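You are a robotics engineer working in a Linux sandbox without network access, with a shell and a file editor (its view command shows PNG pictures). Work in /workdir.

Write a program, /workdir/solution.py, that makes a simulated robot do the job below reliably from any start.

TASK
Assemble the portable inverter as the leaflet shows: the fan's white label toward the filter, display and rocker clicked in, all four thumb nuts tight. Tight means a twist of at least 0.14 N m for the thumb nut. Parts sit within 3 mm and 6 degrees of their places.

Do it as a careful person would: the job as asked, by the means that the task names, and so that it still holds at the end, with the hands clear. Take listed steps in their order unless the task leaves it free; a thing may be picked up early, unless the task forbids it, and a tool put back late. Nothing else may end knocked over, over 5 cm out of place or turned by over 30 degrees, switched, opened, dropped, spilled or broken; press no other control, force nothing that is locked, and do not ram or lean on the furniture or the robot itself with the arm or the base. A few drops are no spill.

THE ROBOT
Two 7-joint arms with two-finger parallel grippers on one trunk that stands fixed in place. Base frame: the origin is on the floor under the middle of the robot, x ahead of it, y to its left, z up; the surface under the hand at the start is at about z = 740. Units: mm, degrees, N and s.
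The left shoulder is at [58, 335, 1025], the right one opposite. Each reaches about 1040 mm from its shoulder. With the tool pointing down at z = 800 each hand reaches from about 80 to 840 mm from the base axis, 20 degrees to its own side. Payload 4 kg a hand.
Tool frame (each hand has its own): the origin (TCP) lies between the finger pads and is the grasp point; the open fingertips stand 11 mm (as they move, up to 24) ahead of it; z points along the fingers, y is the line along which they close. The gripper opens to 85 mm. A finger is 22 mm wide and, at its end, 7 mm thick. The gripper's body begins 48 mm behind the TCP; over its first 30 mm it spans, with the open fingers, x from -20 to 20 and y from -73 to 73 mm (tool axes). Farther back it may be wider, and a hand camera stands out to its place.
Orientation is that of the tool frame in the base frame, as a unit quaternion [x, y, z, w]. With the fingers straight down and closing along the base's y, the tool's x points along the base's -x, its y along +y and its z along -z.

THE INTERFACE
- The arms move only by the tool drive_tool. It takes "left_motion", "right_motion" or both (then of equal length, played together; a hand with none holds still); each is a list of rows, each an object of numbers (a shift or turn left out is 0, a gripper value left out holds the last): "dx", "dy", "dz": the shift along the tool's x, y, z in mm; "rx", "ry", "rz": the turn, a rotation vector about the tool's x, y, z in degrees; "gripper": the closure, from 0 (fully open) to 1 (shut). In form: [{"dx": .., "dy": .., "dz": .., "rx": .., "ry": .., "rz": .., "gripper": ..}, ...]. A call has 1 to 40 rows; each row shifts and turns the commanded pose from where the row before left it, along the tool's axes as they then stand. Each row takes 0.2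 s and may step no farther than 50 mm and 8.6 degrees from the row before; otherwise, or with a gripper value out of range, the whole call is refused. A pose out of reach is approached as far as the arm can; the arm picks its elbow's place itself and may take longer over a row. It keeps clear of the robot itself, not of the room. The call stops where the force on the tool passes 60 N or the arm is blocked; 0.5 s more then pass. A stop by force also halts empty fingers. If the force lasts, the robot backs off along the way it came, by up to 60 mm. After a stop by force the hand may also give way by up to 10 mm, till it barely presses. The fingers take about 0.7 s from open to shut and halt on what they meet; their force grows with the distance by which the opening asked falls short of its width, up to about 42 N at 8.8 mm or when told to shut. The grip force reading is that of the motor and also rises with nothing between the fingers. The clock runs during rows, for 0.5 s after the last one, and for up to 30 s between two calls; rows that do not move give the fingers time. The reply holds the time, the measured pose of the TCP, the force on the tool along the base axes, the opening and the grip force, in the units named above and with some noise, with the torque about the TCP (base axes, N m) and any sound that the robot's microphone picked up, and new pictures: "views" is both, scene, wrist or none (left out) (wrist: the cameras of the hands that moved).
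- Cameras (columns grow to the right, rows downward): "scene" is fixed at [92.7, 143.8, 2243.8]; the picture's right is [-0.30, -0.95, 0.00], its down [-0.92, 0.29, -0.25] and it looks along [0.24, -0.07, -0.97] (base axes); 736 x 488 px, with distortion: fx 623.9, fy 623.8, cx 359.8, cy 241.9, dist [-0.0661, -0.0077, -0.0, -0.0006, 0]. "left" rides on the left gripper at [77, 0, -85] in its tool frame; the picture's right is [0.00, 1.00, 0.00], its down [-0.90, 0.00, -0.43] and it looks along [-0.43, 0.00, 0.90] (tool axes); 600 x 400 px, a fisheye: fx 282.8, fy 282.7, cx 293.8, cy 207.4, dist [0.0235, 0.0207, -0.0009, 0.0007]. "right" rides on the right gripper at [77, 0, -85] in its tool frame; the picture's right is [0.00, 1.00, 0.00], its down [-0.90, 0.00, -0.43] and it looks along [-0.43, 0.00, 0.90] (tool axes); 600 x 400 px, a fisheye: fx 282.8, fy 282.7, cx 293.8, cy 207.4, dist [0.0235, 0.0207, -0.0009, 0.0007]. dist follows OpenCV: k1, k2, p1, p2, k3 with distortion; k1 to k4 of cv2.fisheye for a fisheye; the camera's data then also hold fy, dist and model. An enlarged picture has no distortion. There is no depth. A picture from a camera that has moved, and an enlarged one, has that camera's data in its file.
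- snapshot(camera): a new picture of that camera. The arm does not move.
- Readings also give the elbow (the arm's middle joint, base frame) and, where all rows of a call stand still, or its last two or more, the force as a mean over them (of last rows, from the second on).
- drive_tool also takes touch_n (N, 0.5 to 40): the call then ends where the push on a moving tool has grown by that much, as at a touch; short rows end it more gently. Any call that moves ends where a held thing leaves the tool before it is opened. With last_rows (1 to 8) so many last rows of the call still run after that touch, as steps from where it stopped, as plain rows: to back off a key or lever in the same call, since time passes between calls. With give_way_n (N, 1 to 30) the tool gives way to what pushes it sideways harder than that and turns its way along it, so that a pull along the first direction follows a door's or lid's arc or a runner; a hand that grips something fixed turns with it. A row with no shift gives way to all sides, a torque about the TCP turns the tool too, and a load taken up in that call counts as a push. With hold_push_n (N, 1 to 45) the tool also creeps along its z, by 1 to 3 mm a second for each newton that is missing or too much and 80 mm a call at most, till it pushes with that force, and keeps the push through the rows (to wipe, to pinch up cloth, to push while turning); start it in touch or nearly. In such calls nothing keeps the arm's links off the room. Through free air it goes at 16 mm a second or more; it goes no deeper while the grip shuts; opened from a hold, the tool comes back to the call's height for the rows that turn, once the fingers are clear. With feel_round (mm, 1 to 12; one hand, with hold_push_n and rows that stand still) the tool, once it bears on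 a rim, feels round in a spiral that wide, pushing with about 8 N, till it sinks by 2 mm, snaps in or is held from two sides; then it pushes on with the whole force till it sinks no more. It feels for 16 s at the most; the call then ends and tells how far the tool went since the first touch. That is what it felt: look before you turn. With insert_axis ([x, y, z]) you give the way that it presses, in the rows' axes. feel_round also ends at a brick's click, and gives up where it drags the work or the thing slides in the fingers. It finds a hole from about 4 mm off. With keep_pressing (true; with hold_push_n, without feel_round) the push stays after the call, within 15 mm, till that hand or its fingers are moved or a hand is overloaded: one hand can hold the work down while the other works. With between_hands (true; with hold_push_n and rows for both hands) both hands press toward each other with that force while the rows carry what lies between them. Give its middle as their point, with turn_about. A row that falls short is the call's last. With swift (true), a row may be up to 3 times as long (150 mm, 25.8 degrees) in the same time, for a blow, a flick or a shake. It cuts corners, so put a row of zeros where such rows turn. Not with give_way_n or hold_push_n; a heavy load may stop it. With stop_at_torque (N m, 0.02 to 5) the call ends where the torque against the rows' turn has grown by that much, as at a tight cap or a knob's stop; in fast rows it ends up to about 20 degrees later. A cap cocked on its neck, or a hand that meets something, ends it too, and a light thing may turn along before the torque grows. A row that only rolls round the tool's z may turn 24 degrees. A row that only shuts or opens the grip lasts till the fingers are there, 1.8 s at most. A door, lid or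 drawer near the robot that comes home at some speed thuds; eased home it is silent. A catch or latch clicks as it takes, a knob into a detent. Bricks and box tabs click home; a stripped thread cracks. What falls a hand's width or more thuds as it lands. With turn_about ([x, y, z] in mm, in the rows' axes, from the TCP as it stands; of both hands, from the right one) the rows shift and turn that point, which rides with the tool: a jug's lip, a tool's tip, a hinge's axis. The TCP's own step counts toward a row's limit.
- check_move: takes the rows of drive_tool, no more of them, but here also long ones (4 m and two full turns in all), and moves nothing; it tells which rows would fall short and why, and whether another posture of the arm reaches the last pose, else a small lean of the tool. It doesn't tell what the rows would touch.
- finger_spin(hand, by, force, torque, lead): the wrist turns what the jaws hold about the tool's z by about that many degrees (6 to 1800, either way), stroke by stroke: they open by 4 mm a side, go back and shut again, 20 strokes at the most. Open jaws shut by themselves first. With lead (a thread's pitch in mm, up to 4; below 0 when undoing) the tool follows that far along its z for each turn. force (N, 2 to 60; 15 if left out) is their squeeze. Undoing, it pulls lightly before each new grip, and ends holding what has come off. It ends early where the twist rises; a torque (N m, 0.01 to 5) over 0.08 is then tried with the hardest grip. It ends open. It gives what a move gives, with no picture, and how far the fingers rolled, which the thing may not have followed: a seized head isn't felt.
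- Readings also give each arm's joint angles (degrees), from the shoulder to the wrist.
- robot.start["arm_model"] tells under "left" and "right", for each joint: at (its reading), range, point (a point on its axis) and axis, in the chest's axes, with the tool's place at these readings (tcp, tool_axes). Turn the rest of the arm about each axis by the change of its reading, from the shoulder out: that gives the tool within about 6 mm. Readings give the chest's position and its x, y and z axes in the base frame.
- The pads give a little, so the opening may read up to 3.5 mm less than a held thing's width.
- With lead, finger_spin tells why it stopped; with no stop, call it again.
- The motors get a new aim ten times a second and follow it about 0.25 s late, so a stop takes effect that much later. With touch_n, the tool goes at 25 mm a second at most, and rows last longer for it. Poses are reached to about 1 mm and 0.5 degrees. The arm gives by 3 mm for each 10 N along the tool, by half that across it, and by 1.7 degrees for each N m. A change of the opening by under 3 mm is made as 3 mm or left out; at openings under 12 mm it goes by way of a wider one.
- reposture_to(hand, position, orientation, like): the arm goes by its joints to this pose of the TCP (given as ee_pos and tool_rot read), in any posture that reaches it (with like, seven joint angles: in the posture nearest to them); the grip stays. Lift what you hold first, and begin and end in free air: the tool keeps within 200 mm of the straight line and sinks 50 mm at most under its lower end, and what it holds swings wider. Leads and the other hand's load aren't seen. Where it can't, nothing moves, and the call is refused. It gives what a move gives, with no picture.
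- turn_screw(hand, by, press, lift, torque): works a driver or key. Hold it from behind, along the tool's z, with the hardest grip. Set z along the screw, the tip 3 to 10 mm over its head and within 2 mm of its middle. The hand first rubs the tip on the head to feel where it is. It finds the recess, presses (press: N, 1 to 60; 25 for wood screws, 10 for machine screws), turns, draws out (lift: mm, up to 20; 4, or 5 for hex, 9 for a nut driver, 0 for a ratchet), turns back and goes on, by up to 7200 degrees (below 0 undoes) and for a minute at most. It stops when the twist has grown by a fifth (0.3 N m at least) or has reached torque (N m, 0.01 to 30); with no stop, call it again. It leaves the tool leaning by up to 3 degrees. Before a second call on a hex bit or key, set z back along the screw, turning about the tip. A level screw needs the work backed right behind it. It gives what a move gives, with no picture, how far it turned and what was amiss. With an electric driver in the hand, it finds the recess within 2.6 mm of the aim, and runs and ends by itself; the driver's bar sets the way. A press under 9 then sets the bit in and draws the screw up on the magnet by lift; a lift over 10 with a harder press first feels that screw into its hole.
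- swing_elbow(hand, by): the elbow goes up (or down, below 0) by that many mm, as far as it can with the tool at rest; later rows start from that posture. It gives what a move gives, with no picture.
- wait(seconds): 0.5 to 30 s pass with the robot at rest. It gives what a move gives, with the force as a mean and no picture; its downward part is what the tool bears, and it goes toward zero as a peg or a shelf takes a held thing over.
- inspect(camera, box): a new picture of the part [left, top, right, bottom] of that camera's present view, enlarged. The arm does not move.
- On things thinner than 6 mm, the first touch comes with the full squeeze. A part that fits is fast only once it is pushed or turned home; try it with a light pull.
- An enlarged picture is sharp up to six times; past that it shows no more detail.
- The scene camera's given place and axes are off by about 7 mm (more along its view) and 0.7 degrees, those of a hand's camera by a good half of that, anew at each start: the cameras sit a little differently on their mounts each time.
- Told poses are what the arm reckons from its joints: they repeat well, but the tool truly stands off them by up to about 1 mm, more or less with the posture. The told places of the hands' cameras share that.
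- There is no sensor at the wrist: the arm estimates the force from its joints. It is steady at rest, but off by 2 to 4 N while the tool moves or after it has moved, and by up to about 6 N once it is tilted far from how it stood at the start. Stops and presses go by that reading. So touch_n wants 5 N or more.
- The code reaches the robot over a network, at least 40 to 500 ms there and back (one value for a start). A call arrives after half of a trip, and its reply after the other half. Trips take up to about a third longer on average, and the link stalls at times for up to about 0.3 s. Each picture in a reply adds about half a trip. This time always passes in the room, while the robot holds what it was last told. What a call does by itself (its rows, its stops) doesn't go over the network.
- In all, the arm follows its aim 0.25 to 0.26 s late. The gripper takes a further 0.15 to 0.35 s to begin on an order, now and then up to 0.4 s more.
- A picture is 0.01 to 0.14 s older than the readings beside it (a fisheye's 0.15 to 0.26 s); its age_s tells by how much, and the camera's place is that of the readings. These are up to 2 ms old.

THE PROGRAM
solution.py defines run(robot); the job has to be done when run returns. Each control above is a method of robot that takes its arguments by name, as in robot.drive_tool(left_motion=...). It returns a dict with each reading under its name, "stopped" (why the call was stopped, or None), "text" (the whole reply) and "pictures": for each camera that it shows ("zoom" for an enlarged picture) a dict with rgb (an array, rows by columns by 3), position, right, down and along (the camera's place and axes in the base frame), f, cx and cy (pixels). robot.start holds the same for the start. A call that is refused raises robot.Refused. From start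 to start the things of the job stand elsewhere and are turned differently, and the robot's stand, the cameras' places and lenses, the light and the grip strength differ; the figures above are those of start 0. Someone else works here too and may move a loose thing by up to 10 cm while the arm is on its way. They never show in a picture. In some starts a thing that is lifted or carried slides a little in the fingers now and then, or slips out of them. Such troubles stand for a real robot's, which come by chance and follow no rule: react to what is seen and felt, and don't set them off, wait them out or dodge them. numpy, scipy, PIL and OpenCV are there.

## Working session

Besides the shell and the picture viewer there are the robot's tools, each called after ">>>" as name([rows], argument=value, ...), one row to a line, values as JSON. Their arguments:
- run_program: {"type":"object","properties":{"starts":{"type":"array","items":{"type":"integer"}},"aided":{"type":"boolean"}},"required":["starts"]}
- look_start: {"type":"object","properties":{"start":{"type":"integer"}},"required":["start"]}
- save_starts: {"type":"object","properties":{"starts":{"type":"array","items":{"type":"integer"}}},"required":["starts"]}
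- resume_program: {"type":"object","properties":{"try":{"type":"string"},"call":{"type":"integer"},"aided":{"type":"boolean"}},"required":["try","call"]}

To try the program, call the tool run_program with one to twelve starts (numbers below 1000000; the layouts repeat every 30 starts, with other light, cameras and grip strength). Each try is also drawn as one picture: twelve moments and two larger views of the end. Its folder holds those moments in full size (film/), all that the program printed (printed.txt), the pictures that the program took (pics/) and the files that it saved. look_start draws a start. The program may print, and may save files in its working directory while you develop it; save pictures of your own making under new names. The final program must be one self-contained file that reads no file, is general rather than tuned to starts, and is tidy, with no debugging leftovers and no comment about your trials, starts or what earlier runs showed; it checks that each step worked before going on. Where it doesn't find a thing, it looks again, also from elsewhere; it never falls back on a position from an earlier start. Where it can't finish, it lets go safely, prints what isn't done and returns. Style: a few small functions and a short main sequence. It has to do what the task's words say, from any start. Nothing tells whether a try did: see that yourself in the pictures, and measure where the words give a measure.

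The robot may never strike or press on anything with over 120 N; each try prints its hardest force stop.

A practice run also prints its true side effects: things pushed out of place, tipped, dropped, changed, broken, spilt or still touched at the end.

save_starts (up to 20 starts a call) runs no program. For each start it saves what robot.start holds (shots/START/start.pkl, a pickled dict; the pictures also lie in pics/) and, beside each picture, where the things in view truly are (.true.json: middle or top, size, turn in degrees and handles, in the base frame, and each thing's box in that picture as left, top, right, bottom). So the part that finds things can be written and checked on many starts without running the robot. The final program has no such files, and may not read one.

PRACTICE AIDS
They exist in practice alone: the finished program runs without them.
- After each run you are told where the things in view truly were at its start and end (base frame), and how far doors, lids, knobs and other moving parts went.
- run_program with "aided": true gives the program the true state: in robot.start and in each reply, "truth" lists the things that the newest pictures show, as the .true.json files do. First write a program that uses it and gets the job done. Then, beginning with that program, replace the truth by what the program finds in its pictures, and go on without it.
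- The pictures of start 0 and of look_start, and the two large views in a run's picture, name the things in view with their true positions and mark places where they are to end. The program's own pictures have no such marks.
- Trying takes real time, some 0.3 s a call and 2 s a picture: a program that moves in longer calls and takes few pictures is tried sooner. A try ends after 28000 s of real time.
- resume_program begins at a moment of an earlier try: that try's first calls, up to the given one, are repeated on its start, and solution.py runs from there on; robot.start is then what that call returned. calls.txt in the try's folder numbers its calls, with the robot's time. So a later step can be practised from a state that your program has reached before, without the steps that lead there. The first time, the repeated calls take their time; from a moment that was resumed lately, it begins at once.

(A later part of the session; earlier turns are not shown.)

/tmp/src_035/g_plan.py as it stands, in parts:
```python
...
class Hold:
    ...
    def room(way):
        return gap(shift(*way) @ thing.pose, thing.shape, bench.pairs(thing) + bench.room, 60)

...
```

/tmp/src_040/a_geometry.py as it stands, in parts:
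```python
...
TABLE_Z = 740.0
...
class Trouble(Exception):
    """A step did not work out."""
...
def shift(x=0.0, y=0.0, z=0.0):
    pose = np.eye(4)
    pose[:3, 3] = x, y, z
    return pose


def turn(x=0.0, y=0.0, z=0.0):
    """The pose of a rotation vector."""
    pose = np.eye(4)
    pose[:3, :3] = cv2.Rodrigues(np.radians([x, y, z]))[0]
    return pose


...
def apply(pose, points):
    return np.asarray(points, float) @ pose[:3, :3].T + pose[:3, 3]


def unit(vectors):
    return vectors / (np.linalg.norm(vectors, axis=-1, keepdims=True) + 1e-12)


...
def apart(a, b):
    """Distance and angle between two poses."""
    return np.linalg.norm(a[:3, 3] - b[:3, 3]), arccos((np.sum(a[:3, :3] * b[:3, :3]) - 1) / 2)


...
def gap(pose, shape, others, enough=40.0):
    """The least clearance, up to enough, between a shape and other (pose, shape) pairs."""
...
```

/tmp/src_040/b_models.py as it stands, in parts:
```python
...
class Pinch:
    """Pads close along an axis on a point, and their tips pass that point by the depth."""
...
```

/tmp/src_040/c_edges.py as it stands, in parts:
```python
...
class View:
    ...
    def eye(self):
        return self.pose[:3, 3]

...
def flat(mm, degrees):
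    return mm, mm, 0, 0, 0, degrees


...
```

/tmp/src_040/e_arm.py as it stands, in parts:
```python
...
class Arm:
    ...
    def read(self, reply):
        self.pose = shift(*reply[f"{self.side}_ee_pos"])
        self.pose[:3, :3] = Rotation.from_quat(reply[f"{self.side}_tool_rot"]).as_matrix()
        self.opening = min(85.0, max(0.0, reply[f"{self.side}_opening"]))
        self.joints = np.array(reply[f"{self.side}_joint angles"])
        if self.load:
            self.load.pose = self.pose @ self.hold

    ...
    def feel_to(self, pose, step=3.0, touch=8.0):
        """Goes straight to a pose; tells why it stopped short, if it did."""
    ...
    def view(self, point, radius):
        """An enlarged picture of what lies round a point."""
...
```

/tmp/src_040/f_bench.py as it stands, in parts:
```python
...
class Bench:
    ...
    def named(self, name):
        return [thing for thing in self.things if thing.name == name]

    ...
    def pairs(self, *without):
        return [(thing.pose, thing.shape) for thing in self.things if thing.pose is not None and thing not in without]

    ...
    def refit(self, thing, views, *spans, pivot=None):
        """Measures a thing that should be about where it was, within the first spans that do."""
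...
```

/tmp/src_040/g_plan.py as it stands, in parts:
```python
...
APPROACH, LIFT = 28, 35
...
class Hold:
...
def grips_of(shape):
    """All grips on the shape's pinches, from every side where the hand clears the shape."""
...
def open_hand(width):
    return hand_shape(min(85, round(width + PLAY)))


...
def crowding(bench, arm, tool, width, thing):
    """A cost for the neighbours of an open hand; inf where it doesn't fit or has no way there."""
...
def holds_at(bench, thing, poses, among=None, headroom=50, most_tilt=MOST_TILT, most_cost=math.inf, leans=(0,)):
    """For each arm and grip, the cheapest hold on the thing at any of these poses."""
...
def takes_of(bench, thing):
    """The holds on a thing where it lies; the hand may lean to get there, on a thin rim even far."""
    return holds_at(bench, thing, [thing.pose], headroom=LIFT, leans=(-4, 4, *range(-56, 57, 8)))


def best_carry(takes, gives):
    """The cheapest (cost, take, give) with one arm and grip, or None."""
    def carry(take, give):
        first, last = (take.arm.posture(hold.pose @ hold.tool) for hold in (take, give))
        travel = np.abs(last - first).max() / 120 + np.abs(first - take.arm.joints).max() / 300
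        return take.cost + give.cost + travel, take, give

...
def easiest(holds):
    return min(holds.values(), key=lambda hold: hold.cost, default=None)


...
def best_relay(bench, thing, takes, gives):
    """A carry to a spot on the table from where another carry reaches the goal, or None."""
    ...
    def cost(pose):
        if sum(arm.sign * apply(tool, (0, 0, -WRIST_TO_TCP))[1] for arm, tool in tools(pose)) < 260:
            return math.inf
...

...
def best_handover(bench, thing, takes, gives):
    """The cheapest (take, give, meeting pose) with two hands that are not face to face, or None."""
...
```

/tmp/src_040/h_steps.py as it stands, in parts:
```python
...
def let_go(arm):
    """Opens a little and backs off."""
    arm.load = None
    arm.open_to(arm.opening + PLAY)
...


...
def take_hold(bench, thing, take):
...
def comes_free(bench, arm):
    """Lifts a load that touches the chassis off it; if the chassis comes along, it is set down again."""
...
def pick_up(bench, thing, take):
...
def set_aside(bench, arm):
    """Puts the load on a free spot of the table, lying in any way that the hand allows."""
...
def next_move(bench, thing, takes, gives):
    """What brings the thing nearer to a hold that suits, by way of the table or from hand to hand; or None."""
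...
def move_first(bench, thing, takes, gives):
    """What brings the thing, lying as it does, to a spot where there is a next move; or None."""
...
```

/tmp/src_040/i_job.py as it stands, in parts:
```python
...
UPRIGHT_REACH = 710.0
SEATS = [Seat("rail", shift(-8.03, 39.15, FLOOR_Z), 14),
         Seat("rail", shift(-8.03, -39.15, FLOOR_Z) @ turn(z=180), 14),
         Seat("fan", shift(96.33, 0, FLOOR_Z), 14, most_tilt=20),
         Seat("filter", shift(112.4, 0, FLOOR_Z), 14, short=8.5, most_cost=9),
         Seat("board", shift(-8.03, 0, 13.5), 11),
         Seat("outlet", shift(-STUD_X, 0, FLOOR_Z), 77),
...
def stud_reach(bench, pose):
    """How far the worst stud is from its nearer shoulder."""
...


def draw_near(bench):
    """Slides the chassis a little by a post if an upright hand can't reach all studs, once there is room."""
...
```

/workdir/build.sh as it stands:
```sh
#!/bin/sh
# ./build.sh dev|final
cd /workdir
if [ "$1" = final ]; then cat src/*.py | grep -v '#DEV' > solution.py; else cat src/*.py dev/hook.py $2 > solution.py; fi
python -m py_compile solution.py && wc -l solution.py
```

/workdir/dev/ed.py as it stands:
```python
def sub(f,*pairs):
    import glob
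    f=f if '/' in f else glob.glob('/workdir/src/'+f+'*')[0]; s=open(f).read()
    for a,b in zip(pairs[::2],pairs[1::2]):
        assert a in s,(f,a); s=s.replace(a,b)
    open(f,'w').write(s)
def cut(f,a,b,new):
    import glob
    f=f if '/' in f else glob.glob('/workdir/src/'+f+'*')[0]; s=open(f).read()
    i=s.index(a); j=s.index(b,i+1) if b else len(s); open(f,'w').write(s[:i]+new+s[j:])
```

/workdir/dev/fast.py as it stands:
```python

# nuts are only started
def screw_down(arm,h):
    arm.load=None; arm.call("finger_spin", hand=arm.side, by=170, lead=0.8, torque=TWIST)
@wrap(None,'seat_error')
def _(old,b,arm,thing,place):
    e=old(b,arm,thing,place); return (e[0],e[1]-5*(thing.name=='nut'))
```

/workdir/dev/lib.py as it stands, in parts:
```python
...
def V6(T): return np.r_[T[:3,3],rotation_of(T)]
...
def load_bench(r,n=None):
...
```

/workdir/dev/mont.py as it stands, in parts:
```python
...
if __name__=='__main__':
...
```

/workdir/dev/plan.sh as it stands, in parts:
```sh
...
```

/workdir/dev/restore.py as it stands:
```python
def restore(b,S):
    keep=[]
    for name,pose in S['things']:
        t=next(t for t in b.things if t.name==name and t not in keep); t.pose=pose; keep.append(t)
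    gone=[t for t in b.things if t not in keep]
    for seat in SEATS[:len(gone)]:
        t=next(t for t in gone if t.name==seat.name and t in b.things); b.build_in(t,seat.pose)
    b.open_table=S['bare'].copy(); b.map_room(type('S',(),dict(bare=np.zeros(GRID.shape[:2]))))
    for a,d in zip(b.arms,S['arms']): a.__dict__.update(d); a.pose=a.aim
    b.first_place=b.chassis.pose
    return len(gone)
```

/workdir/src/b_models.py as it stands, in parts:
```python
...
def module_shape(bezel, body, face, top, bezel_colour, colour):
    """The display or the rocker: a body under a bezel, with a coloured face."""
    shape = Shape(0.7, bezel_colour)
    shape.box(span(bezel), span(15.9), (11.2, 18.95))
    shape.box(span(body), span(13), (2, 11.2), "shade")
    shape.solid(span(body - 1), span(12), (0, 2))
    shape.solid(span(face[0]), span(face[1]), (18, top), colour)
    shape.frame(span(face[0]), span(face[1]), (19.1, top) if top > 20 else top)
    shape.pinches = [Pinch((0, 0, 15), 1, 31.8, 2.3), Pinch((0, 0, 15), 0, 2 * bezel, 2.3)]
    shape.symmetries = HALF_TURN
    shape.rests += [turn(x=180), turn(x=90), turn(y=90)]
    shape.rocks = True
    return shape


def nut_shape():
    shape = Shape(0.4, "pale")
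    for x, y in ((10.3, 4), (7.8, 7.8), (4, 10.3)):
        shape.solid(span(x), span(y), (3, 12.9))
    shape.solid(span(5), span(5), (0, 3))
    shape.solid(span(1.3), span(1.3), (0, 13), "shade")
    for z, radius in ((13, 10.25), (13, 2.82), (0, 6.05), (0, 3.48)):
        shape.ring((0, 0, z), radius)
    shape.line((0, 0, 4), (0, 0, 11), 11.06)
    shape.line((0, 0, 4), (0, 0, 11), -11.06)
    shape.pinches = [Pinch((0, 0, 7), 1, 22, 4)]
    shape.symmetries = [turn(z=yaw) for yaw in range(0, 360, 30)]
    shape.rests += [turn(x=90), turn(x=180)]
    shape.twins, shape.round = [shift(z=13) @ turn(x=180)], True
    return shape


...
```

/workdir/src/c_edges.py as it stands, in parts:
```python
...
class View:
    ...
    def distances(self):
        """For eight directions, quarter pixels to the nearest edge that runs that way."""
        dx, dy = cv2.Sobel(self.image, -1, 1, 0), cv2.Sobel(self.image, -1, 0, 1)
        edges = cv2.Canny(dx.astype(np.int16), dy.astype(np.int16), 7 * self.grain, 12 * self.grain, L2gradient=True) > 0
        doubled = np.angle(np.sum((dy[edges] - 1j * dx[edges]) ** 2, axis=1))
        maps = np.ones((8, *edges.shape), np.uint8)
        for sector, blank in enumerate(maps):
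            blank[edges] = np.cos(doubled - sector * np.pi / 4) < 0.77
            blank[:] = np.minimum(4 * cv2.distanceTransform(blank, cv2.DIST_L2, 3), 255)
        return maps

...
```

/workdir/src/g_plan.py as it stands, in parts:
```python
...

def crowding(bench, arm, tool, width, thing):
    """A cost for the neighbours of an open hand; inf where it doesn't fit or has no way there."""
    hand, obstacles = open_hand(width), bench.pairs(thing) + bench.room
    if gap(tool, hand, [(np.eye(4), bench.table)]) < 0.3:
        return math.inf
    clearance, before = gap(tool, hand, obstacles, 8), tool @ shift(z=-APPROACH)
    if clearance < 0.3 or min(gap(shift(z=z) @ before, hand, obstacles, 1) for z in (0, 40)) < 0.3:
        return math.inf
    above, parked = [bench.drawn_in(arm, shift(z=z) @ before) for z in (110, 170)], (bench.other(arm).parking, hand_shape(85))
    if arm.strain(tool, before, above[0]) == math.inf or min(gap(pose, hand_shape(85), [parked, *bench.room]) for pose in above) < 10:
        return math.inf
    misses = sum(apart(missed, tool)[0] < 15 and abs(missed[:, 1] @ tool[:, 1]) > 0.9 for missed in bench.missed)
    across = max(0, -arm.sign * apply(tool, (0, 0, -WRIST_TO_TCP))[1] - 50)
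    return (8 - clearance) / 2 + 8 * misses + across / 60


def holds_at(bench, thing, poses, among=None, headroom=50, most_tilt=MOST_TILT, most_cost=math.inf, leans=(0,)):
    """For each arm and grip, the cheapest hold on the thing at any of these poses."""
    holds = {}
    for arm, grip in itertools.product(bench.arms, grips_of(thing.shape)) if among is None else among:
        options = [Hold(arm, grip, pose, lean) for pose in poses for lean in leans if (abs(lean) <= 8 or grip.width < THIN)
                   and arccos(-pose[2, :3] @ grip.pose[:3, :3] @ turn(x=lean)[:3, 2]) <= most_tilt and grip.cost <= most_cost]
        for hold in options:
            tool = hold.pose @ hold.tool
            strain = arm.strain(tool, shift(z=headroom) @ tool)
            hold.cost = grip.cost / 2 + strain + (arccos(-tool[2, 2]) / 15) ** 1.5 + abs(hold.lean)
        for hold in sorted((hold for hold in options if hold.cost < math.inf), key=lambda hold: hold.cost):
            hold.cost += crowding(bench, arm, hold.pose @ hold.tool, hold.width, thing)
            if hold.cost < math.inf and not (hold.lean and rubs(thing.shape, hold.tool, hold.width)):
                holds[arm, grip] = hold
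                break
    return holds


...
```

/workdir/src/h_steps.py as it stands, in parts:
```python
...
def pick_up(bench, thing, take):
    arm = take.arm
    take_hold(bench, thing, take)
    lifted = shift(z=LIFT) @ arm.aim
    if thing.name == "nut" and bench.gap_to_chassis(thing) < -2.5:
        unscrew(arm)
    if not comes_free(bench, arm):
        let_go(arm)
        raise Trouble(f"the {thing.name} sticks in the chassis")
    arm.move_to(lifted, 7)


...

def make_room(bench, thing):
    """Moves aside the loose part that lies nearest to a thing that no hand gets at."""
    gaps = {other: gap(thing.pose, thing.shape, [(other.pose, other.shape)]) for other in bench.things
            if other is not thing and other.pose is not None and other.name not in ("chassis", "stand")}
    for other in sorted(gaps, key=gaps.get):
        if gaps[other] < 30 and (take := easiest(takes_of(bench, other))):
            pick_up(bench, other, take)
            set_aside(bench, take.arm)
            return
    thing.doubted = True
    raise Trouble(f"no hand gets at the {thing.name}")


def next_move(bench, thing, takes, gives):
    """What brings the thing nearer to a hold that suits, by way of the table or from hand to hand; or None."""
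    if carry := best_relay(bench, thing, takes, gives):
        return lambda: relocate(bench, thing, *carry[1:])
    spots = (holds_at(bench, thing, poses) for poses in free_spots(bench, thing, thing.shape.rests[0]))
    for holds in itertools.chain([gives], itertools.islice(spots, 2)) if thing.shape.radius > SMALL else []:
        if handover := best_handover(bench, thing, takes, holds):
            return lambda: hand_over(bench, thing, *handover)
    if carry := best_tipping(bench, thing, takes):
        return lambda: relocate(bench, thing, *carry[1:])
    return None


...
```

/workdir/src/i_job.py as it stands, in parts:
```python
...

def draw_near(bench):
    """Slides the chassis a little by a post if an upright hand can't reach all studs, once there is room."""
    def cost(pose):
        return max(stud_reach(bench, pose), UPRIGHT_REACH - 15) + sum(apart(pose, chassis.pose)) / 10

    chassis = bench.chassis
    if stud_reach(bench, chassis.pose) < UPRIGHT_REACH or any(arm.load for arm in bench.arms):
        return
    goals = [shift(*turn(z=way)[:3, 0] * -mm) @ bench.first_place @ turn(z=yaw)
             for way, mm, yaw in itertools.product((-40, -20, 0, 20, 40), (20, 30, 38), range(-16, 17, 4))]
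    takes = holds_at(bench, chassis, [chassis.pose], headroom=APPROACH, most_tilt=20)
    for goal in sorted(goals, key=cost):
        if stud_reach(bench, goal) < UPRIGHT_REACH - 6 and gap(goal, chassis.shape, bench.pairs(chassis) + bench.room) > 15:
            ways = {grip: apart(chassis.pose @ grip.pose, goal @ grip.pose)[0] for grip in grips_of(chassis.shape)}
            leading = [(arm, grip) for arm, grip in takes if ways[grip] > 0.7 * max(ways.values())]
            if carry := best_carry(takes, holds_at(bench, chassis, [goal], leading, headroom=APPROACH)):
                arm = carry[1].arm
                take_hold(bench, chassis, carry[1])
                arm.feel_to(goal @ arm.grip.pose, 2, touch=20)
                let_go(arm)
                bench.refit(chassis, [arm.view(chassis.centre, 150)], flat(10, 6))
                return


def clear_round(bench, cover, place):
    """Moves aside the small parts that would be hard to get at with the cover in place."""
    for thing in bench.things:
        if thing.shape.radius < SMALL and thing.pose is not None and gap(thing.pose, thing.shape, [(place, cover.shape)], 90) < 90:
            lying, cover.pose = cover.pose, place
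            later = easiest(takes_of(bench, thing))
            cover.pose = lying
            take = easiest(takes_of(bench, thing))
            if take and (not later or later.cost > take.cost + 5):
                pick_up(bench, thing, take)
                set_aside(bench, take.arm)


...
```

```bash
cd /workdir && export OMP_NUM_THREADS=1 OPENBLAS_NUM_THREADS=1; cat > /tmp/e.py <<'X'
exec(open('/workdir/dev/ed.py').read())
sub('c','np.minimum(4 * cv2.distanceTransform(blank, cv2.DIST_L2, 3), 255)','4 * np.minimum(cv2.distanceTransform(blank, cv2.DIST_L2, 3), 63)')
sub('b','''    shape.pinches = [Pinch((0, 0, 7), 1, 22, 4)]''','''    shape.pinches = [Pinch((0, 0, 7), 1, 22, 4), Pinch((0, 0, 6.5), 2, 13, 5, 10)]''',
'''Pinch((0, 0, 15), 0, 2 * bezel, 2.3)]''','''Pinch((0, 0, 15), 0, 2 * bezel, 2.3), Pinch((0, 0, top / 2), 2, top, 5, 10)]''')
cut('g','def crowding','    above, parked','''def crowding(bench, thing, hold):
    """A cost for the neighbours of an open hand; inf where it doesn't fit or has no way there."""
    arm, tool, hand, obstacles = hold.arm, hold.pose @ hold.tool, open_hand(hold.width), bench.pairs(thing) + bench.room
    if gap(tool, hand, [(np.eye(4), bench.table)]) < 0.3:
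        return math.inf
    clearance, before = gap(tool, hand, obstacles, 8), tool @ shift(z=-APPROACH)
    way_down = [(0, obstacles), (40, obstacles), *((z, [(hold.pose, thing.shape)]) for z in (7, 14, 24, 40))]
    if clearance < 0.3 or any(gap(shift(z=z) @ before, hand, others, 1) < 0.3 for z, others in way_down):
        return math.inf
''')
sub('g','crowding(bench, arm, hold.pose @ hold.tool, hold.width, thing)','crowding(bench, thing, hold)')
sub('h','''    if not comes_free(bench, arm):
        let_go(arm)
''','''    if not comes_free(bench, arm):
        if apply(thing.pose, thing.shape.corners)[:, 2].min() < TABLE_Z + 3:  # its rim lies under the chassis
            arm.feel_to(shift(*20 * unit((thing.centre - bench.chassis.centre)[:2])) @ arm.aim, touch=15)
        let_go(arm)
''')
cut('h','def make_room','def next_move','''def slide_chassis(bench, cost):
    """Slides the chassis a little, to the free place of least cost under 0; tells whether it did."""
    chassis = bench.chassis
    goals = [shift(*turn(z=way)[:3, 0] * mm) @ bench.first_place @ turn(z=yaw)
             for way, mm, yaw in itertools.product(range(0, 360, 20), (20, 30, 38), range(-16, 17, 4))]
    takes = holds_at(bench, chassis, [chassis.pose], headroom=APPROACH, most_tilt=20)
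    for goal in sorted((goal for goal in goals if cost(goal) < 0), key=lambda goal: cost(goal) + sum(apart(goal, chassis.pose)) / 10):
        if gap(goal, chassis.shape, bench.pairs(chassis) + bench.room) > 15:
            ways = {grip: apart(chassis.pose @ grip.pose, goal @ grip.pose)[0] for grip in grips_of(chassis.shape)}
            leading = [(arm, grip) for arm, grip in takes if ways[grip] > 0.7 * max(ways.values())]
            if carry := best_carry(takes, holds_at(bench, chassis, [goal], leading, headroom=APPROACH)):
                arm = carry[1].arm
                take_hold(bench, chassis, carry[1])
                arm.feel_to(goal @ arm.grip.pose, 2, touch=20)
                let_go(arm)
                bench.refit(chassis, [arm.view(chassis.centre, 150)], flat(10, 6))
                return True
    return False


def make_room(bench, thing):
    """Moves aside what lies nearest to a thing that no hand gets at: a loose part, or else the chassis."""
    def clearance(pose, shape):
        return gap(thing.pose, thing.shape, [(pose, shape)], 90)

    gaps = {other: clearance(other.pose, other.shape) for other in bench.things if other is not thing and other.pose is not None}
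    for other in sorted(gaps, key=gaps.get):
        if gaps[other] < 30 and other.name not in ("chassis", "stand") and (take := easiest(takes_of(bench, other))):
            pick_up(bench, other, take)
            set_aside(bench, take.arm)
            return
    chassis = bench.chassis
    if not (0 < gaps[chassis] < 70 and slide_chassis(bench, lambda goal: gaps[chassis] + 15 - clearance(goal, chassis.shape))):
        thing.doubted = True
        raise Trouble(f"no hand gets at the {thing.name}")


''')
cut('i','def draw_near','def clear_round','''def draw_near(bench):
    """Slides the chassis nearer if an upright hand can't reach all studs, once there is room."""
    if stud_reach(bench, bench.chassis.pose) > UPRIGHT_REACH and not any(arm.load for arm in bench.arms):
        slide_chassis(bench, lambda goal: max(stud_reach(bench, goal) - UPRIGHT_REACH + 6, -9))


''')
X
python /tmp/e.py; cat > /tmp/t5.py <<'X'
exec(open('/workdir/dev/lib.py').read())
b=load_bench('040_start319',84); t=b.named('nut')[0]
t0=time.time(); T=takes_of(b,t); print(len(T),time.time()-t0)
for h in sorted(T.values(),key=lambda h:h.cost)[:5]: print(h.arm.side,h.grip.width,h.lean,h.cost)
seat=SEATS[-1]; G=holds_at(b,t,seat.goals(b.chassis,t.shape),**seat.limits); print(len(G),time.time()-t0)
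print(next_move(b,t,T,G),time.time()-t0); print(move_first(b,t,T,G),time.time()-t0)
X
python /tmp/t5.py
```

```text
4 0.5868151187896729
right 13 4 13.47350761321256
right 13 8 19.96955212208539
right 13 8 20.072174575320794
right 13 8 20.078879287685787
12 0.810039758682251
None 2.4859321117401123
<function move_first.<locals>.<lambda> at 0x7f82b2b0f920> 5.26580548286438
```

```bash
cd /workdir && export OMP_NUM_THREADS=1 OPENBLAS_NUM_THREADS=1; cat > /tmp/e.py <<'X'
exec(open('/workdir/dev/ed.py').read())
sub('h','''    chassis = bench.chassis
    if not (0 < gaps[chassis] < 70 and slide_chassis(bench, lambda goal: gaps[chassis] + 15 - clearance(goal, chassis.shape))):
        thing.doubted = True
        raise Trouble(f"no hand gets at the {thing.name}")
''','''    if thing.last is not None and 0 < gaps[bench.chassis] < 70:
        slide_chassis(bench, lambda goal: gaps[bench.chassis] + 15 - clearance(goal, bench.chassis.shape))
    thing.doubted = True
    raise Trouble(f"no hand gets at the {thing.name}")
''','''flat(10, 6))
                return True
    return False
''','''flat(10, 6))
                return
''','''to the free place of least cost under 0; tells whether it did."""''','''if there is a free place with a cost under 0."""''')
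X
python /tmp/e.py; cat > /tmp/t6.py <<'X'
exec(open('/workdir/dev/lib.py').read())
b=load_bench('039_start310',55); t=b.named('louvre')[0]
t0=time.time(); T=takes_of(b,t); print(len(T),time.time()-t0)
for h in sorted(T.values(),key=lambda h:h.cost)[:5]: print(h.arm.side,h.grip.width,h.lean,h.cost,V6(h.grip.pose))
seat=SEATS[6]; G=holds_at(b,t,seat.goals(b.chassis,t.shape),**seat.limits); print(len(G),time.time()-t0)
print(best_carry(T,G),best_relay(b,t,T,G)); h=best_handover(b,t,T,G); print(h and (V6(h[0].grip.pose),h[0].grip.width,V6(h[1].grip.pose)),time.time()-t0)
X
python /tmp/t6.py; time sh dev/plan.sh
```

```text
32 1.4301612377166748
right 2.5 4 18.23883197311574 [  0.    -5.4  -14.16 -11.77 -11.77 -89.44]
right 2.5 -4 18.238831973115754 [  0.    -5.4  -14.16 -11.77  11.77  89.44]
right 2.5 -32 37.44354401826171 [  0.     0.   -12.14   0.    -0.    90.  ]
left 2.5 24 37.859505983774724 [  0.   -58.4   22.22 -46.72 -46.72 -80.93]
left 2.5 -24 37.859505983774724 [  0.   -58.4   22.22 -46.72  46.72  80.93]
30 1.5614919662475586
None None
(array([  0.  ,  -5.4 , -14.16, -11.77, -11.77, -89.44]), 2.5, array([   0.  ,  -11.2 ,   88.4 , -110.4 , -110.4 ,  -29.58])) 1.980745553970337
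L00 louvre [r w14 t1 > t0] [l w58 t45 > t45] RR NR OK
L01 louvre [r w58 t4 > t0] [l w58 t45 > t45] DR RR NR OK
L02 louvre [r w14 t39 > t45] OK
L03 louvre [r w58 t38 > t45] OK
L04 louvre [r w58 t1 > t0] [r w58 t30 > t60] NR OK
L10 louvre [r w58 t0 > t0] [r w58 t45 > t45] rocker [r w24 t4 > t0] OK
L11 louvre [r w58 t5 [l w2 t49 > t42 air] > t0] DR NR NR OK
L12 rail [r w16 t30 > t30] louvre [r w58 t30 > t60] cover [l w16 t30 > t30] [l w16 t0 > t0] NR OK
L13 louvre [r w14 t31 > t60] cover [l w22 t15 > t15] [l w16 t0 > t0] (5s) DR NR OK
L14 louvre [r w14 t29 > t60] DR NR (4s) NR OK
L20 louvre [r w58 t36 > t60] DR NR NR OK
L21 rail [l w14 t0 > t0] [l w16 t0 > t0] outlet [r w2 t30 > t30] louvreTrouble: the louvre is not in sight
Not done: louvre, cover, display, rocker, nut, nut, nut, nut
L22 rail [l w14 t0 > t0] [l w16 t0 > t0] louvre [r w14 t1 > t0] [r w58 t45 > t45] DR RR NR (4s) NR NR OK
L23 rail [r w14 t0 > t0] [l w16 t0 > t0] louvre [r w58 t30 > t60] DR NR NR (4s) NR OK
L24 louvre [r w58 t1 > t0] [r w58 t45 > t45] NR OK
L05 rail [l w14 t0 > t0] [l w16 t0 > t0] louvre [r w58 t1 > t0] [r w58 t30 > t60] NR NR OK
L06 louvre LEAN -56 [ 0. 0. 69.] [ 0. -0. -1.] 61 [r w2 t15 > t0] nut [r w22 t4 > t0] NR OK
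L07 louvre [r w58 t7 [l w2 t49 > t42 air] > t0] DR RR NR NR OK
L08 rail [l w14 t0 > t0] [l w16 t0 > t0] louvre [r w58 t1 > t0] [l w58 t30 > t60] RR NR (4s) NR OK
L09 louvre [r w58 t1 > t0] [l w58 t45 > t45] RR NR OK
L15 louvre [r w14 t38 > t45] display [l w32 t4 > t0] NR NR OK
L16 louvre [l w58 t29 > t60] NR OK
L17 louvre LEAN 32 [ 0. -40. 68.] [ 0. 0.97 -0.26] 46 [r w2 t56 [l w2 t35 > t40 air] > t0] DR NR nutTrouble: the nut is not in sight
Not done: nut
L18 louvre [r w14 t1 > t0] [l w58 t45 > t45] RR NR OK
L19 louvre [r w58 t30 > t60] NR OK
L25 louvre [r w58 t0 > t0] [r w58 t30 > t60] OK
L26 rail [l w16 t16 > t15] louvre UNREACH LEAN -40 [ 0. -40. 66.] [0. 0.97 0.26] 58 [r w2 t52 [l w2 t56 > t52 air] > t0] DR NR OK
L27 louvre [r w58 t4 > t0] [l w58 t45 > t45] NR OK
L28 louvre [r w58 t45 > t45] NR OK
L29 louvre [r w58 t1 > t0] [r w58 t30 > t60] cover [l w16 t0 > t0] (4s) NR OK

real	4m30.832s
user	8m48.489s
sys	0m0.365s
```

```bash
cd /workdir && grep -A1 "unreachable" /tmp/p2 | cut -c1-400 | tail -5 | rev | cut -c1-300 | rev; ./build.sh dev dev/fast.py; cp -r src /tmp/src_041; df -h /workdir | tail -1
```

```text
2296 solution.py
/dev/vda        252G  5.2G   77G   7% /
bash: rev: command not found
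bash: rev: command not found
```

>>> run_program(starts=[336,347,351,356,334,355,357,358,359,330])

```text
start 336: the program ran to its end; ended at 1075 s after 692 calls; force stops 0; side effects: none; picture: runs/041_start336/film.png
truly, at the start (base frame, mm): inverter chassis middle [514.0, 46.0, 786.0], turned -95.0 degrees; board rail middle [412.0, 48.0, 749.0], turned 83.0 degrees; board rail middle [353.0, 40.0, 749.0], turned 80.0 degrees; tested circuit board middle [372.0, 300.0, 764.0], turned -3.0 degrees; case fan middle [447.0, -169.0, 770.0], turned -56.0 degrees; air filter middle [600.0, -205.0, 777.0], turned -99.0 degrees; louvred end plate middle [423.0, -333.0, 744.0], turned -131.0 degrees; outlet end plate middle [607.0, -154.0, 785.0], turned -99.0 degrees; inverter cover middle [643.0, 392.0, 795.0], turned -14.0 degrees; thumb nut middle [320.0, -213.0, 746.0], turned 167.0 degrees; thumb nut middle [335.0, -91.0, 746.0], turned -123.0 degrees; thumb nut middle [389.0, -397.0, 746.0], turned 131.0 degrees; thumb nut middle [394.0, -226.0, 746.0], turned -44.0 degrees; display module middle [577.0, -339.0, 749.0], turned 100.0 degrees; power rocker middle [648.0, 30.0, 751.0], turned -158.0 degrees; plate stand middle [600.0, -205.0, 758.0], turned -99.0 degrees
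truly, at the end (base frame, mm): inverter chassis middle [514.0, 45.0, 786.0], turned -95.0 degrees; board rail middle [554.0, 50.0, 755.0], turned -95.0 degrees; board rail middle [476.0, 57.0, 755.0], turned 85.0 degrees; tested circuit board middle [515.0, 53.0, 778.0], turned 175.0 degrees; case fan middle [506.0, -50.0, 776.0], turned -41.0 degrees; air filter middle [504.0, -67.0, 776.0], turned -95.0 degrees; louvred end plate middle [503.0, -83.0, 784.0], turned -95.0 degrees; outlet end plate middle [523.0, 161.0, 784.0], turned -95.0 degrees; inverter cover middle [514.0, 46.0, 801.0], turned -95.0 degrees; thumb nut middle [454.0, -69.0, 835.0], turned -7.0 degrees; thumb nut middle [474.0, 168.0, 835.0], turned 78.0 degrees; thumb nut middle [573.0, 160.0, 835.0], turned -40.0 degrees; thumb nut middle [553.0, -78.0, 835.0], turned 143.0 degrees; display module middle [521.0, 126.0, 823.0], turned 85.0 degrees; power rocker middle [508.0, -34.0, 824.0], turned 85.0 degrees; plate stand middle [600.0, -205.0, 758.0], turned -99.0 degrees

start 347: the program ran to its end; ended at 2153 s after 1023 calls; force stops 0; side effects: none; picture: runs/041_start347/film.png
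truly, at the start (base frame, mm): inverter chassis middle [502.0, 98.0, 786.0], turned 86.0 degrees; board rail middle [339.0, 142.0, 749.0], turned -57.0 degrees; board rail middle [324.0, -39.0, 749.0], turned 105.0 degrees; tested circuit board middle [385.0, 440.0, 764.0], turned 10.0 degrees; case fan middle [426.0, -72.0, 770.0], turned -83.0 degrees; air filter middle [553.0, -164.0, 777.0], turned -82.0 degrees; louvred end plate middle [412.0, -184.0, 744.0], turned -159.0 degrees; outlet end plate middle [546.0, -113.0, 785.0], turned -82.0 degrees; inverter cover middle [529.0, 456.0, 795.0], turned -99.0 degrees; thumb nut middle [371.0, -154.0, 746.0], turned 78.0 degrees; thumb nut middle [372.0, -233.0, 746.0], turned -81.0 degrees; thumb nut middle [401.0, -314.0, 746.0], turned 162.0 degrees; thumb nut middle [598.0, -282.0, 746.0], turned 153.0 degrees; display module middle [326.0, -390.0, 749.0], turned -14.0 degrees; power rocker middle [618.0, 36.0, 751.0], turned 2.0 degrees; plate stand middle [553.0, -164.0, 758.0], turned -82.0 degrees
truly, at the end (base frame, mm): inverter chassis middle [502.0, 98.0, 786.0], turned 86.0 degrees; board rail middle [462.0, 93.0, 755.0], turned 86.0 degrees; board rail middle [541.0, 87.0, 755.0], turned -94.0 degrees; tested circuit board middle [502.0, 90.0, 778.0], turned -4.0 degrees; case fan middle [509.0, 194.0, 776.0], turned -164.0 degrees; air filter middle [510.0, 210.0, 776.0], turned -94.0 degrees; louvred end plate middle [511.0, 226.0, 784.0], turned 86.0 degrees; outlet end plate middle [494.0, -18.0, 784.0], turned 86.0 degrees; inverter cover middle [502.0, 98.0, 801.0], turned 86.0 degrees; thumb nut middle [461.0, 220.0, 835.0], turned -68.0 degrees; thumb nut middle [560.0, 213.0, 835.0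], turned -160.0 degrees; thumb nut middle [444.0, -17.0, 835.0], turned 22.0 degrees; thumb nut middle [543.0, -24.0, 835.0], turned 15.0 degrees; display module middle [496.0, 18.0, 823.0], turned -94.0 degrees; power rocker middle [508.0, 178.0, 824.0], turned 86.0 degrees; plate stand middle [553.0, -164.0, 758.0], turned -82.0 degrees

start 351: the program ran to its end; ended at 1259 s after 766 calls; force stops 0; side effects: none; picture: runs/041_start351/film.png
truly, at the start (base frame, mm): inverter chassis middle [658.0, 13.0, 786.0], turned -119.0 degrees; board rail middle [423.0, 20.0, 749.0], turned -100.0 degrees; board rail middle [492.0, 62.0, 749.0], turned 101.0 degrees; tested circuit board middle [518.0, 333.0, 764.0], turned -168.0 degrees; case fan middle [486.0, -118.0, 770.0], turned -79.0 degrees; air filter middle [705.0, -231.0, 777.0], turned -92.0 degrees; louvred end plate middle [772.0, -281.0, 769.0], turned -130.0 degrees; outlet end plate middle [707.0, -179.0, 785.0], turned -92.0 degrees; inverter cover middle [658.0, 313.0, 795.0], turned -93.0 degrees; thumb nut middle [584.0, -442.0, 746.0], turned -179.0 degrees; thumb nut middle [520.0, -266.0, 746.0], turned 89.0 degrees; thumb nut middle [554.0, -385.0, 746.0], turned -129.0 degrees; thumb nut middle [495.0, -351.0, 746.0], turned -83.0 degrees; display module middle [577.0, -221.0, 749.0], turned 110.0 degrees; power rocker middle [498.0, -485.0, 751.0], turned 69.0 degrees; inverter leaflet middle [924.0, 29.0, 873.0], turned -101.0 degrees
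truly, at the end (base frame, mm): inverter chassis middle [637.0, 15.0, 786.0], turned -107.0 degrees; board rail middle [602.0, 34.0, 755.0], turned 73.0 degrees; board rail middle [677.0, 11.0, 755.0], turned -107.0 degrees; tested circuit board middle [640.0, 23.0, 778.0], turned 163.0 degrees; case fan middle [609.0, -77.0, 776.0], turned 4.0 degrees; air filter middle [604.0, -92.0, 776.0], turned 73.0 degrees; louvred end plate middle [599.0, -108.0, 784.0], turned -107.0 degrees; outlet end plate middle [672.0, 125.0, 784.0], turned -107.0 degrees; inverter cover middle [636.0, 14.0, 801.0], turned -107.0 degrees; thumb nut middle [720.0, 113.0, 835.0], turned 10.0 degrees; thumb nut middle [649.0, -114.0, 835.0], turned -82.0 degrees; thumb nut middle [555.0, -84.0, 835.0], turned 93.0 degrees; thumb nut middle [626.0, 143.0, 835.0], turned 105.0 degrees; display module middle [660.0, 90.0, 823.0], turned 73.0 degrees; power rocker middle [613.0, -62.0, 824.0], turned 73.0 degrees; plate stand middle [705.0, -231.0, 758.0], turned -92.0 degrees

start 356: the program ran to its end; ended at 2032 s after 964 calls; force stops 0; side effects: none; picture: runs/041_start356/film.png
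truly, at the start (base frame, mm): inverter chassis middle [653.0, 146.0, 786.0], turned -99.0 degrees; board rail middle [767.0, 65.0, 749.0], turned 84.0 degrees; board rail middle [482.0, 201.0, 749.0], turned -150.0 degrees; tested circuit board middle [513.0, 429.0, 764.0], turned -33.0 degrees; case fan middle [610.0, -47.0, 770.0], turned -90.0 degrees; air filter middle [661.0, -197.0, 777.0], turned -111.0 degrees; louvred end plate middle [618.0, -281.0, 747.0], turned -90.0 degrees; outlet end plate middle [679.0, -149.0, 785.0], turned -111.0 degrees; inverter cover middle [694.0, 439.0, 795.0], turned -83.0 degrees; thumb nut middle [544.0, -79.0, 746.0], turned 61.0 degrees; thumb nut middle [471.0, -28.0, 746.0], turned -156.0 degrees; thumb nut middle [632.0, -375.0, 746.0], turned 97.0 degrees; thumb nut middle [541.0, -244.0, 746.0], turned -38.0 degrees; display module middle [525.0, -405.0, 749.0], turned -125.0 degrees; power rocker middle [531.0, 43.0, 751.0], turned 1.0 degrees; plate stand middle [661.0, -197.0, 758.0], turned -111.0 degrees
truly, at the end (base frame, mm): inverter chassis middle [654.0, 146.0, 786.0], turned -99.0 degrees; board rail middle [694.0, 148.0, 755.0], turned -99.0 degrees; board rail middle [617.0, 160.0, 755.0], turned 81.0 degrees; tested circuit board middle [655.0, 154.0, 778.0], turned 171.0 degrees; case fan middle [640.0, 51.0, 776.0], turned 23.0 degrees; air filter middle [637.0, 35.0, 776.0], turned -99.0 degrees; louvred end plate middle [634.0, 19.0, 784.0], turned -99.0 degrees; outlet end plate middle [671.0, 260.0, 784.0], turned -99.0 degrees; inverter cover middle [654.0, 146.0, 801.0], turned -99.0 degrees; thumb nut middle [685.0, 21.0, 835.0], turned -107.0 degrees; thumb nut middle [623.0,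 271.0, 835.0], turned 32.0 degrees; thumb nut middle [720.0, 256.0, 835.0], turned -86.0 degrees; thumb nut middle [587.0, 36.0, 835.0], turned -177.0 degrees; display module middle [666.0, 225.0, 823.0], turned -99.0 degrees; power rocker middle [642.0, 67.0, 824.0], turned -99.0 degrees; plate stand middle [661.0, -198.0, 758.0], turned -111.0 degrees

start 334: the program ran to its end; ended at 1652 s after 902 calls; force stops 0; side effects: none; picture: runs/041_start334/film.png
truly, at the start (base frame, mm): inverter chassis middle [582.0, 87.0, 786.0], turned -70.0 degrees; board rail middle [443.0, 96.0, 749.0], turned -90.0 degrees; board rail middle [363.0, 94.0, 749.0], turned -101.0 degrees; tested circuit board middle [417.0, 404.0, 764.0], turned 41.0 degrees; case fan middle [452.0, -207.0, 770.0], turned -87.0 degrees; air filter middle [595.0, -203.0, 777.0], turned -91.0 degrees; louvred end plate middle [554.0, -369.0, 750.0], turned -85.0 degrees; outlet end plate middle [596.0, -152.0, 785.0], turned -91.0 degrees; inverter cover middle [618.0, 458.0, 795.0], turned 105.0 degrees; thumb nut middle [417.0, -261.0, 746.0], turned 85.0 degrees; thumb nut middle [685.0, -230.0, 746.0], turned -113.0 degrees; thumb nut middle [358.0, -351.0, 746.0], turned -167.0 degrees; thumb nut middle [370.0, -104.0, 746.0], turned -3.0 degrees; display module middle [445.0, -116.0, 749.0], turned -4.0 degrees; power rocker middle [415.0, -51.0, 751.0], turned 82.0 degrees; plate stand middle [595.0, -203.0, 758.0], turned -91.0 degrees
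truly, at the end (base frame, mm): inverter chassis middle [582.0, 88.0, 786.0], turned -69.0 degrees; board rail middle [616.0, 109.0, 755.0], turned -69.0 degrees; board rail middle [544.0, 81.0, 755.0], turned 111.0 degrees; tested circuit board middle [580.0, 95.0, 778.0], turned -159.0 degrees; case fan middle [617.0, -2.0, 776.0], turned 54.0 degrees; air filter middle [622.0, -17.0, 776.0], turned 111.0 degrees; louvred end plate middle [628.0, -32.0, 784.0], turned -69.0 degrees; outlet end plate middle [541.0, 196.0, 784.0], turned -69.0 degrees; inverter cover middle [583.0, 88.0, 801.0], turned -69.0 degrees; thumb nut middle [578.0, -41.0, 835.0], turned -83.0 degrees; thumb nut middle [671.0, -6.0, 835.0], turned 76.0 degrees; thumb nut middle [587.0, 216.0, 835.0], turned 21.0 degrees; thumb nut middle [494.0, 181.0, 835.0], turned -136.0 degrees; display module middle [555.0, 163.0, 823.0], turned -69.0 degrees; power rocker middle [611.0, 13.0, 824.0], turned 111.0 degrees; plate stand middle [595.0, -203.0, 758.0], turned -91.0 degrees

start 355: the program ran to its end; ended at 3032 s after 846 calls; force stops 0; side effects: none; picture: runs/041_start355/film.png
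truly, at the start (base frame, mm): inverter chassis middle [521.0, -20.0, 786.0], turned -84.0 degrees; board rail middle [395.0, 50.0, 749.0], turned 106.0 degrees; board rail middle [329.0, -10.0, 749.0], turned -88.0 degrees; tested circuit board middle [426.0, 323.0, 764.0], turned -176.0 degrees; case fan middle [485.0, -195.0, 770.0], turned -92.0 degrees; air filter middle [608.0, -267.0, 777.0], turned -80.0 degrees; louvred end plate middle [664.0, -446.0, 750.0], turned -124.0 degrees; outlet end plate middle [599.0, -216.0, 785.0], turned -80.0 degrees; inverter cover middle [724.0, 384.0, 795.0], turned -162.0 degrees; thumb nut middle [388.0, -251.0, 746.0], turned 67.0 degrees; thumb nut middle [459.0, -423.0, 746.0], turned -147.0 degrees; thumb nut middle [471.0, -342.0, 746.0], turned -34.0 degrees; thumb nut middle [359.0, -333.0, 746.0], turned 12.0 degrees; display module middle [385.0, -124.0, 749.0], turned -167.0 degrees; power rocker middle [382.0, -421.0, 751.0], turned -175.0 degrees; plate stand middle [608.0, -267.0, 758.0], turned -80.0 degrees
truly, at the end (base frame, mm): inverter chassis middle [521.0, -20.0, 786.0], turned -84.0 degrees; board rail middle [559.0, -9.0, 755.0], turned -84.0 degrees; board rail middle [329.0, -10.0, 749.0], turned -88.0 degrees; tested circuit board middle [426.0, 323.0, 764.0], turned -176.0 degrees; case fan middle [485.0, -195.0, 770.0], turned -92.0 degrees; air filter middle [608.0, -267.0, 777.0], turned -80.0 degrees; louvred end plate middle [664.0, -446.0, 750.0], turned -124.0 degrees; outlet end plate middle [599.0, -216.0, 785.0], turned -80.0 degrees; inverter cover middle [698.0, 437.0, 795.0], turned -161.0 degrees; thumb nut middle [388.0, -251.0, 746.0], turned 67.0 degrees; thumb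 nut middle [459.0, -423.0, 746.0], turned -147.0 degrees; thumb nut middle [471.0, -342.0, 746.0], turned -34.0 degrees; thumb nut middle [359.0, -333.0, 746.0], turned 12.0 degrees; display module middle [385.0, -124.0, 749.0], turned -167.0 degrees; power rocker middle [382.0, -421.0, 751.0], turned -175.0 degrees; plate stand middle [608.0, -267.0, 758.0], turned -80.0 degrees

start 357: the program ran to its end; ended at 1142 s after 731 calls; force stops 0; side effects: none; picture: runs/041_start357/film.png
truly, at the start (base frame, mm): inverter chassis middle [573.0, 35.0, 786.0], turned 84.0 degrees; board rail middle [685.0, 27.0, 749.0], turned 93.0 degrees; board rail middle [413.0, 42.0, 749.0], turned -93.0 degrees; tested circuit board middle [385.0, 256.0, 764.0], turned 169.0 degrees; case fan middle [421.0, -127.0, 770.0], turned -87.0 degrees; air filter middle [570.0, -220.0, 777.0], turned -70.0 degrees; louvred end plate middle [682.0, -268.0, 754.0], turned -32.0 degrees; outlet end plate middle [552.0, -172.0, 785.0], turned -70.0 degrees; inverter cover middle [622.0, 449.0, 795.0], turned -51.0 degrees; thumb nut middle [459.0, -187.0, 746.0], turned 51.0 degrees; thumb nut middle [361.0, -65.0, 746.0], turned -153.0 degrees; thumb nut middle [568.0, -427.0, 746.0], turned 52.0 degrees; thumb nut middle [525.0, -362.0, 746.0], turned 123.0 degrees; display module middle [374.0, -258.0, 749.0], turned 108.0 degrees; power rocker middle [464.0, 20.0, 751.0], turned -177.0 degrees; plate stand middle [570.0, -220.0, 758.0], turned -70.0 degrees
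truly, at the end (base frame, mm): inverter chassis middle [573.0, 35.0, 786.0], turned 84.0 degrees; board rail middle [611.0, 23.0, 755.0], turned -96.0 degrees; board rail middle [534.0, 31.0, 755.0], turned 84.0 degrees; tested circuit board middle [572.0, 27.0, 778.0], turned -6.0 degrees; case fan middle [583.0, 130.0, 776.0], turned -159.0 degrees; air filter middle [584.0, 146.0, 776.0], turned -96.0 degrees; louvred end plate middle [586.0, 162.0, 784.0], turned 84.0 degrees; outlet end plate middle [561.0, -81.0, 784.0], turned 84.0 degrees; inverter cover middle [573.0, 35.0, 801.0], turned 84.0 degrees; thumb nut middle [610.0, -89.0, 835.0], turned -121.0 degrees; thumb nut middle [536.0, 158.0, 835.0], turned 44.0 degrees; thumb nut middle [512.0, -79.0, 835.0], turned -119.0 degrees; thumb nut middle [635.0, 148.0, 835.0], turned -44.0 degrees; display module middle [565.0, -44.0, 823.0], turned -96.0 degrees; power rocker middle [581.0, 115.0, 824.0], turned -96.0 degrees; plate stand middle [570.0, -221.0, 758.0], turned -70.0 degrees

start 358: the program ran to its end; ended at 1010 s after 652 calls; force stops 0; side effects: none; picture: runs/041_start358/film.png
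truly, at the start (base frame, mm): inverter chassis middle [479.0, 77.0, 786.0], turned -92.0 degrees; board rail middle [364.0, 91.0, 749.0], turned -87.0 degrees; board rail middle [300.0, 1.0, 749.0], turned 102.0 degrees; tested circuit board middle [358.0, 366.0, 764.0], turned 178.0 degrees; case fan middle [320.0, -123.0, 770.0], turned -113.0 degrees; air filter middle [558.0, -173.0, 777.0], turned -97.0 degrees; louvred end plate middle [348.0, -223.0, 750.0], turned 90.0 degrees; outlet end plate middle [564.0, -122.0, 785.0], turned -97.0 degrees; inverter cover middle [523.0, 373.0, 795.0], turned -77.0 degrees; thumb nut middle [527.0, -294.0, 746.0], turned -23.0 degrees; thumb nut middle [445.0, -269.0, 746.0], turned 51.0 degrees; thumb nut middle [296.0, -348.0, 746.0], turned -123.0 degrees; thumb nut middle [456.0, -110.0, 746.0], turned 59.0 degrees; display module middle [418.0, -354.0, 749.0], turned 41.0 degrees; power rocker middle [590.0, 0.0, 751.0], turned -22.0 degrees; plate stand middle [558.0, -173.0, 758.0], turned -97.0 degrees
truly, at the end (base frame, mm): inverter chassis middle [479.0, 77.0, 786.0], turned -92.0 degrees; board rail middle [519.0, 84.0, 755.0], turned -92.0 degrees; board rail middle [440.0, 87.0, 755.0], turned 88.0 degrees; tested circuit board middle [479.0, 86.0, 778.0], turned 178.0 degrees; case fan middle [475.0, -19.0, 776.0], turned 26.0 degrees; air filter middle [475.0, -35.0, 776.0], turned -92.0 degrees; louvred end plate middle [475.0, -51.0, 784.0], turned -92.0 degrees; outlet end plate middle [484.0, 193.0, 784.0], turned -92.0 degrees; inverter cover middle [480.0, 78.0, 801.0], turned -92.0 degrees; thumb nut middle [425.0, -40.0, 835.0], turned -159.0 degrees; thumb nut middle [434.0, 198.0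, 835.0], turned -61.0 degrees; thumb nut middle [533.0, 194.0, 835.0], turned 68.0 degrees; thumb nut middle [524.0, -44.0, 835.0], turned -111.0 degrees; display module middle [483.0, 158.0, 823.0], turned 88.0 degrees; power rocker middle [477.0, -2.0, 824.0], turned 88.0 degrees; plate stand middle [558.0, -173.0, 758.0], turned -97.0 degrees

start 359: the program ran to its end; ended at 1031 s after 674 calls; force stops 0; side effects: none; picture: runs/041_start359/film.png
truly, at the start (base frame, mm): inverter chassis middle [560.0, 100.0, 786.0], turned -80.0 degrees; board rail middle [407.0, 64.0, 749.0], turned -85.0 degrees; board rail middle [359.0, 60.0, 749.0], turned 92.0 degrees; tested circuit board middle [399.0, 413.0, 764.0], turned -26.0 degrees; case fan middle [385.0, -58.0, 770.0], turned -97.0 degrees; air filter middle [603.0, -216.0, 777.0], turned -84.0 degrees; louvred end plate middle [589.0, -393.0, 750.0], turned -107.0 degrees; outlet end plate middle [598.0, -165.0, 785.0], turned -84.0 degrees; inverter cover middle [677.0, 443.0, 795.0], turned 47.0 degrees; thumb nut middle [441.0, -298.0, 746.0], turned 115.0 degrees; thumb nut middle [376.0, -397.0, 746.0], turned 84.0 degrees; thumb nut middle [579.0, -79.0, 746.0], turned 5.0 degrees; thumb nut middle [521.0, -81.0, 746.0], turned 96.0 degrees; display module middle [379.0, -324.0, 749.0], turned 169.0 degrees; power rocker middle [379.0, -239.0, 751.0], turned 56.0 degrees; plate stand middle [603.0, -216.0, 758.0], turned -84.0 degrees
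truly, at the end (base frame, mm): inverter chassis middle [560.0, 100.0, 786.0], turned -80.0 degrees; board rail middle [597.0, 115.0, 755.0], turned -80.0 degrees; board rail middle [520.0, 101.0, 755.0], turned 100.0 degrees; tested circuit board middle [558.0, 108.0, 778.0], turned -170.0 degrees; case fan middle [577.0, 5.0, 776.0], turned 37.0 degrees; air filter middle [579.0, -10.0, 776.0], turned -80.0 degrees; louvred end plate middle [582.0, -26.0, 784.0], turned -80.0 degrees; outlet end plate middle [540.0, 214.0, 784.0], turned -80.0 degrees; inverter cover middle [560.0, 101.0, 801.0], turned -80.0 degrees; thumb nut middle [531.0, -26.0, 835.0], turned -25.0 degrees; thumb nut middle [588.0, 226.0, 835.0], turned -85.0 degrees; thumb nut middle [629.0, -9.0, 835.0], turned -167.0 degrees; thumb nut middle [491.0, 209.0, 835.0], turned -75.0 degrees; display module middle [547.0, 180.0, 823.0], turned 100.0 degrees; power rocker middle [574.0, 22.0, 824.0], turned 100.0 degrees; plate stand middle [603.0, -216.0, 758.0], turned -84.0 degrees

start 330: the program ran to its end; ended at 1251 s after 735 calls; force stops 0; side effects: none; picture: runs/041_start330/film.png
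truly, at the start (base frame, mm): inverter chassis middle [554.0, 138.0, 786.0], turned 87.0 degrees; board rail middle [412.0, 138.0, 749.0], turned -87.0 degrees; board rail middle [334.0, 100.0, 749.0], turned 89.0 degrees; tested circuit board middle [404.0, 331.0, 764.0], turned -2.0 degrees; case fan middle [435.0, -29.0, 770.0], turned -77.0 degrees; air filter middle [568.0, -98.0, 777.0], turned -84.0 degrees; louvred end plate middle [420.0, -391.0, 750.0], turned -37.0 degrees; outlet end plate middle [562.0, -47.0, 785.0], turned -84.0 degrees; inverter cover middle [532.0, 483.0, 795.0], turned -89.0 degrees; thumb nut middle [470.0, -88.0, 746.0], turned 20.0 degrees; thumb nut middle [425.0, -221.0, 746.0], turned -69.0 degrees; thumb nut middle [355.0, -143.0, 746.0], turned 72.0 degrees; thumb nut middle [645.0, -269.0, 746.0], turned 38.0 degrees; display module middle [488.0, -247.0, 749.0], turned 30.0 degrees; power rocker middle [353.0, -187.0, 751.0], turned -89.0 degrees; plate stand middle [568.0, -98.0, 758.0], turned -84.0 degrees
truly, at the end (base frame, mm): inverter chassis middle [554.0, 138.0, 786.0], turned 87.0 degrees; board rail middle [515.0, 132.0, 755.0], turned 87.0 degrees; board rail middle [593.0, 128.0, 755.0], turned -93.0 degrees; tested circuit board middle [554.0, 130.0, 778.0], turned -3.0 degrees; case fan middle [559.0, 234.0, 776.0], turned -161.0 degrees; air filter middle [560.0, 250.0, 776.0], turned -93.0 degrees; louvred end plate middle [561.0, 266.0, 784.0], turned 87.0 degrees; outlet end plate middle [549.0, 23.0, 784.0], turned 87.0 degrees; inverter cover middle [555.0, 139.0, 801.0], turned 87.0 degrees; thumb nut middle [511.0, 260.0, 835.0], turned -155.0 degrees; thumb nut middle [499.0, 22.0, 835.0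], turned 120.0 degrees; thumb nut middle [610.0, 255.0, 835.0], turned -98.0 degrees; thumb nut middle [598.0, 17.0, 835.0], turned -130.0 degrees; display module middle [551.0, 59.0, 823.0], turned -93.0 degrees; power rocker middle [559.0, 219.0, 824.0], turned -93.0 degrees; plate stand middle [568.0, -98.0, 758.0], turned -84.0 degrees
```

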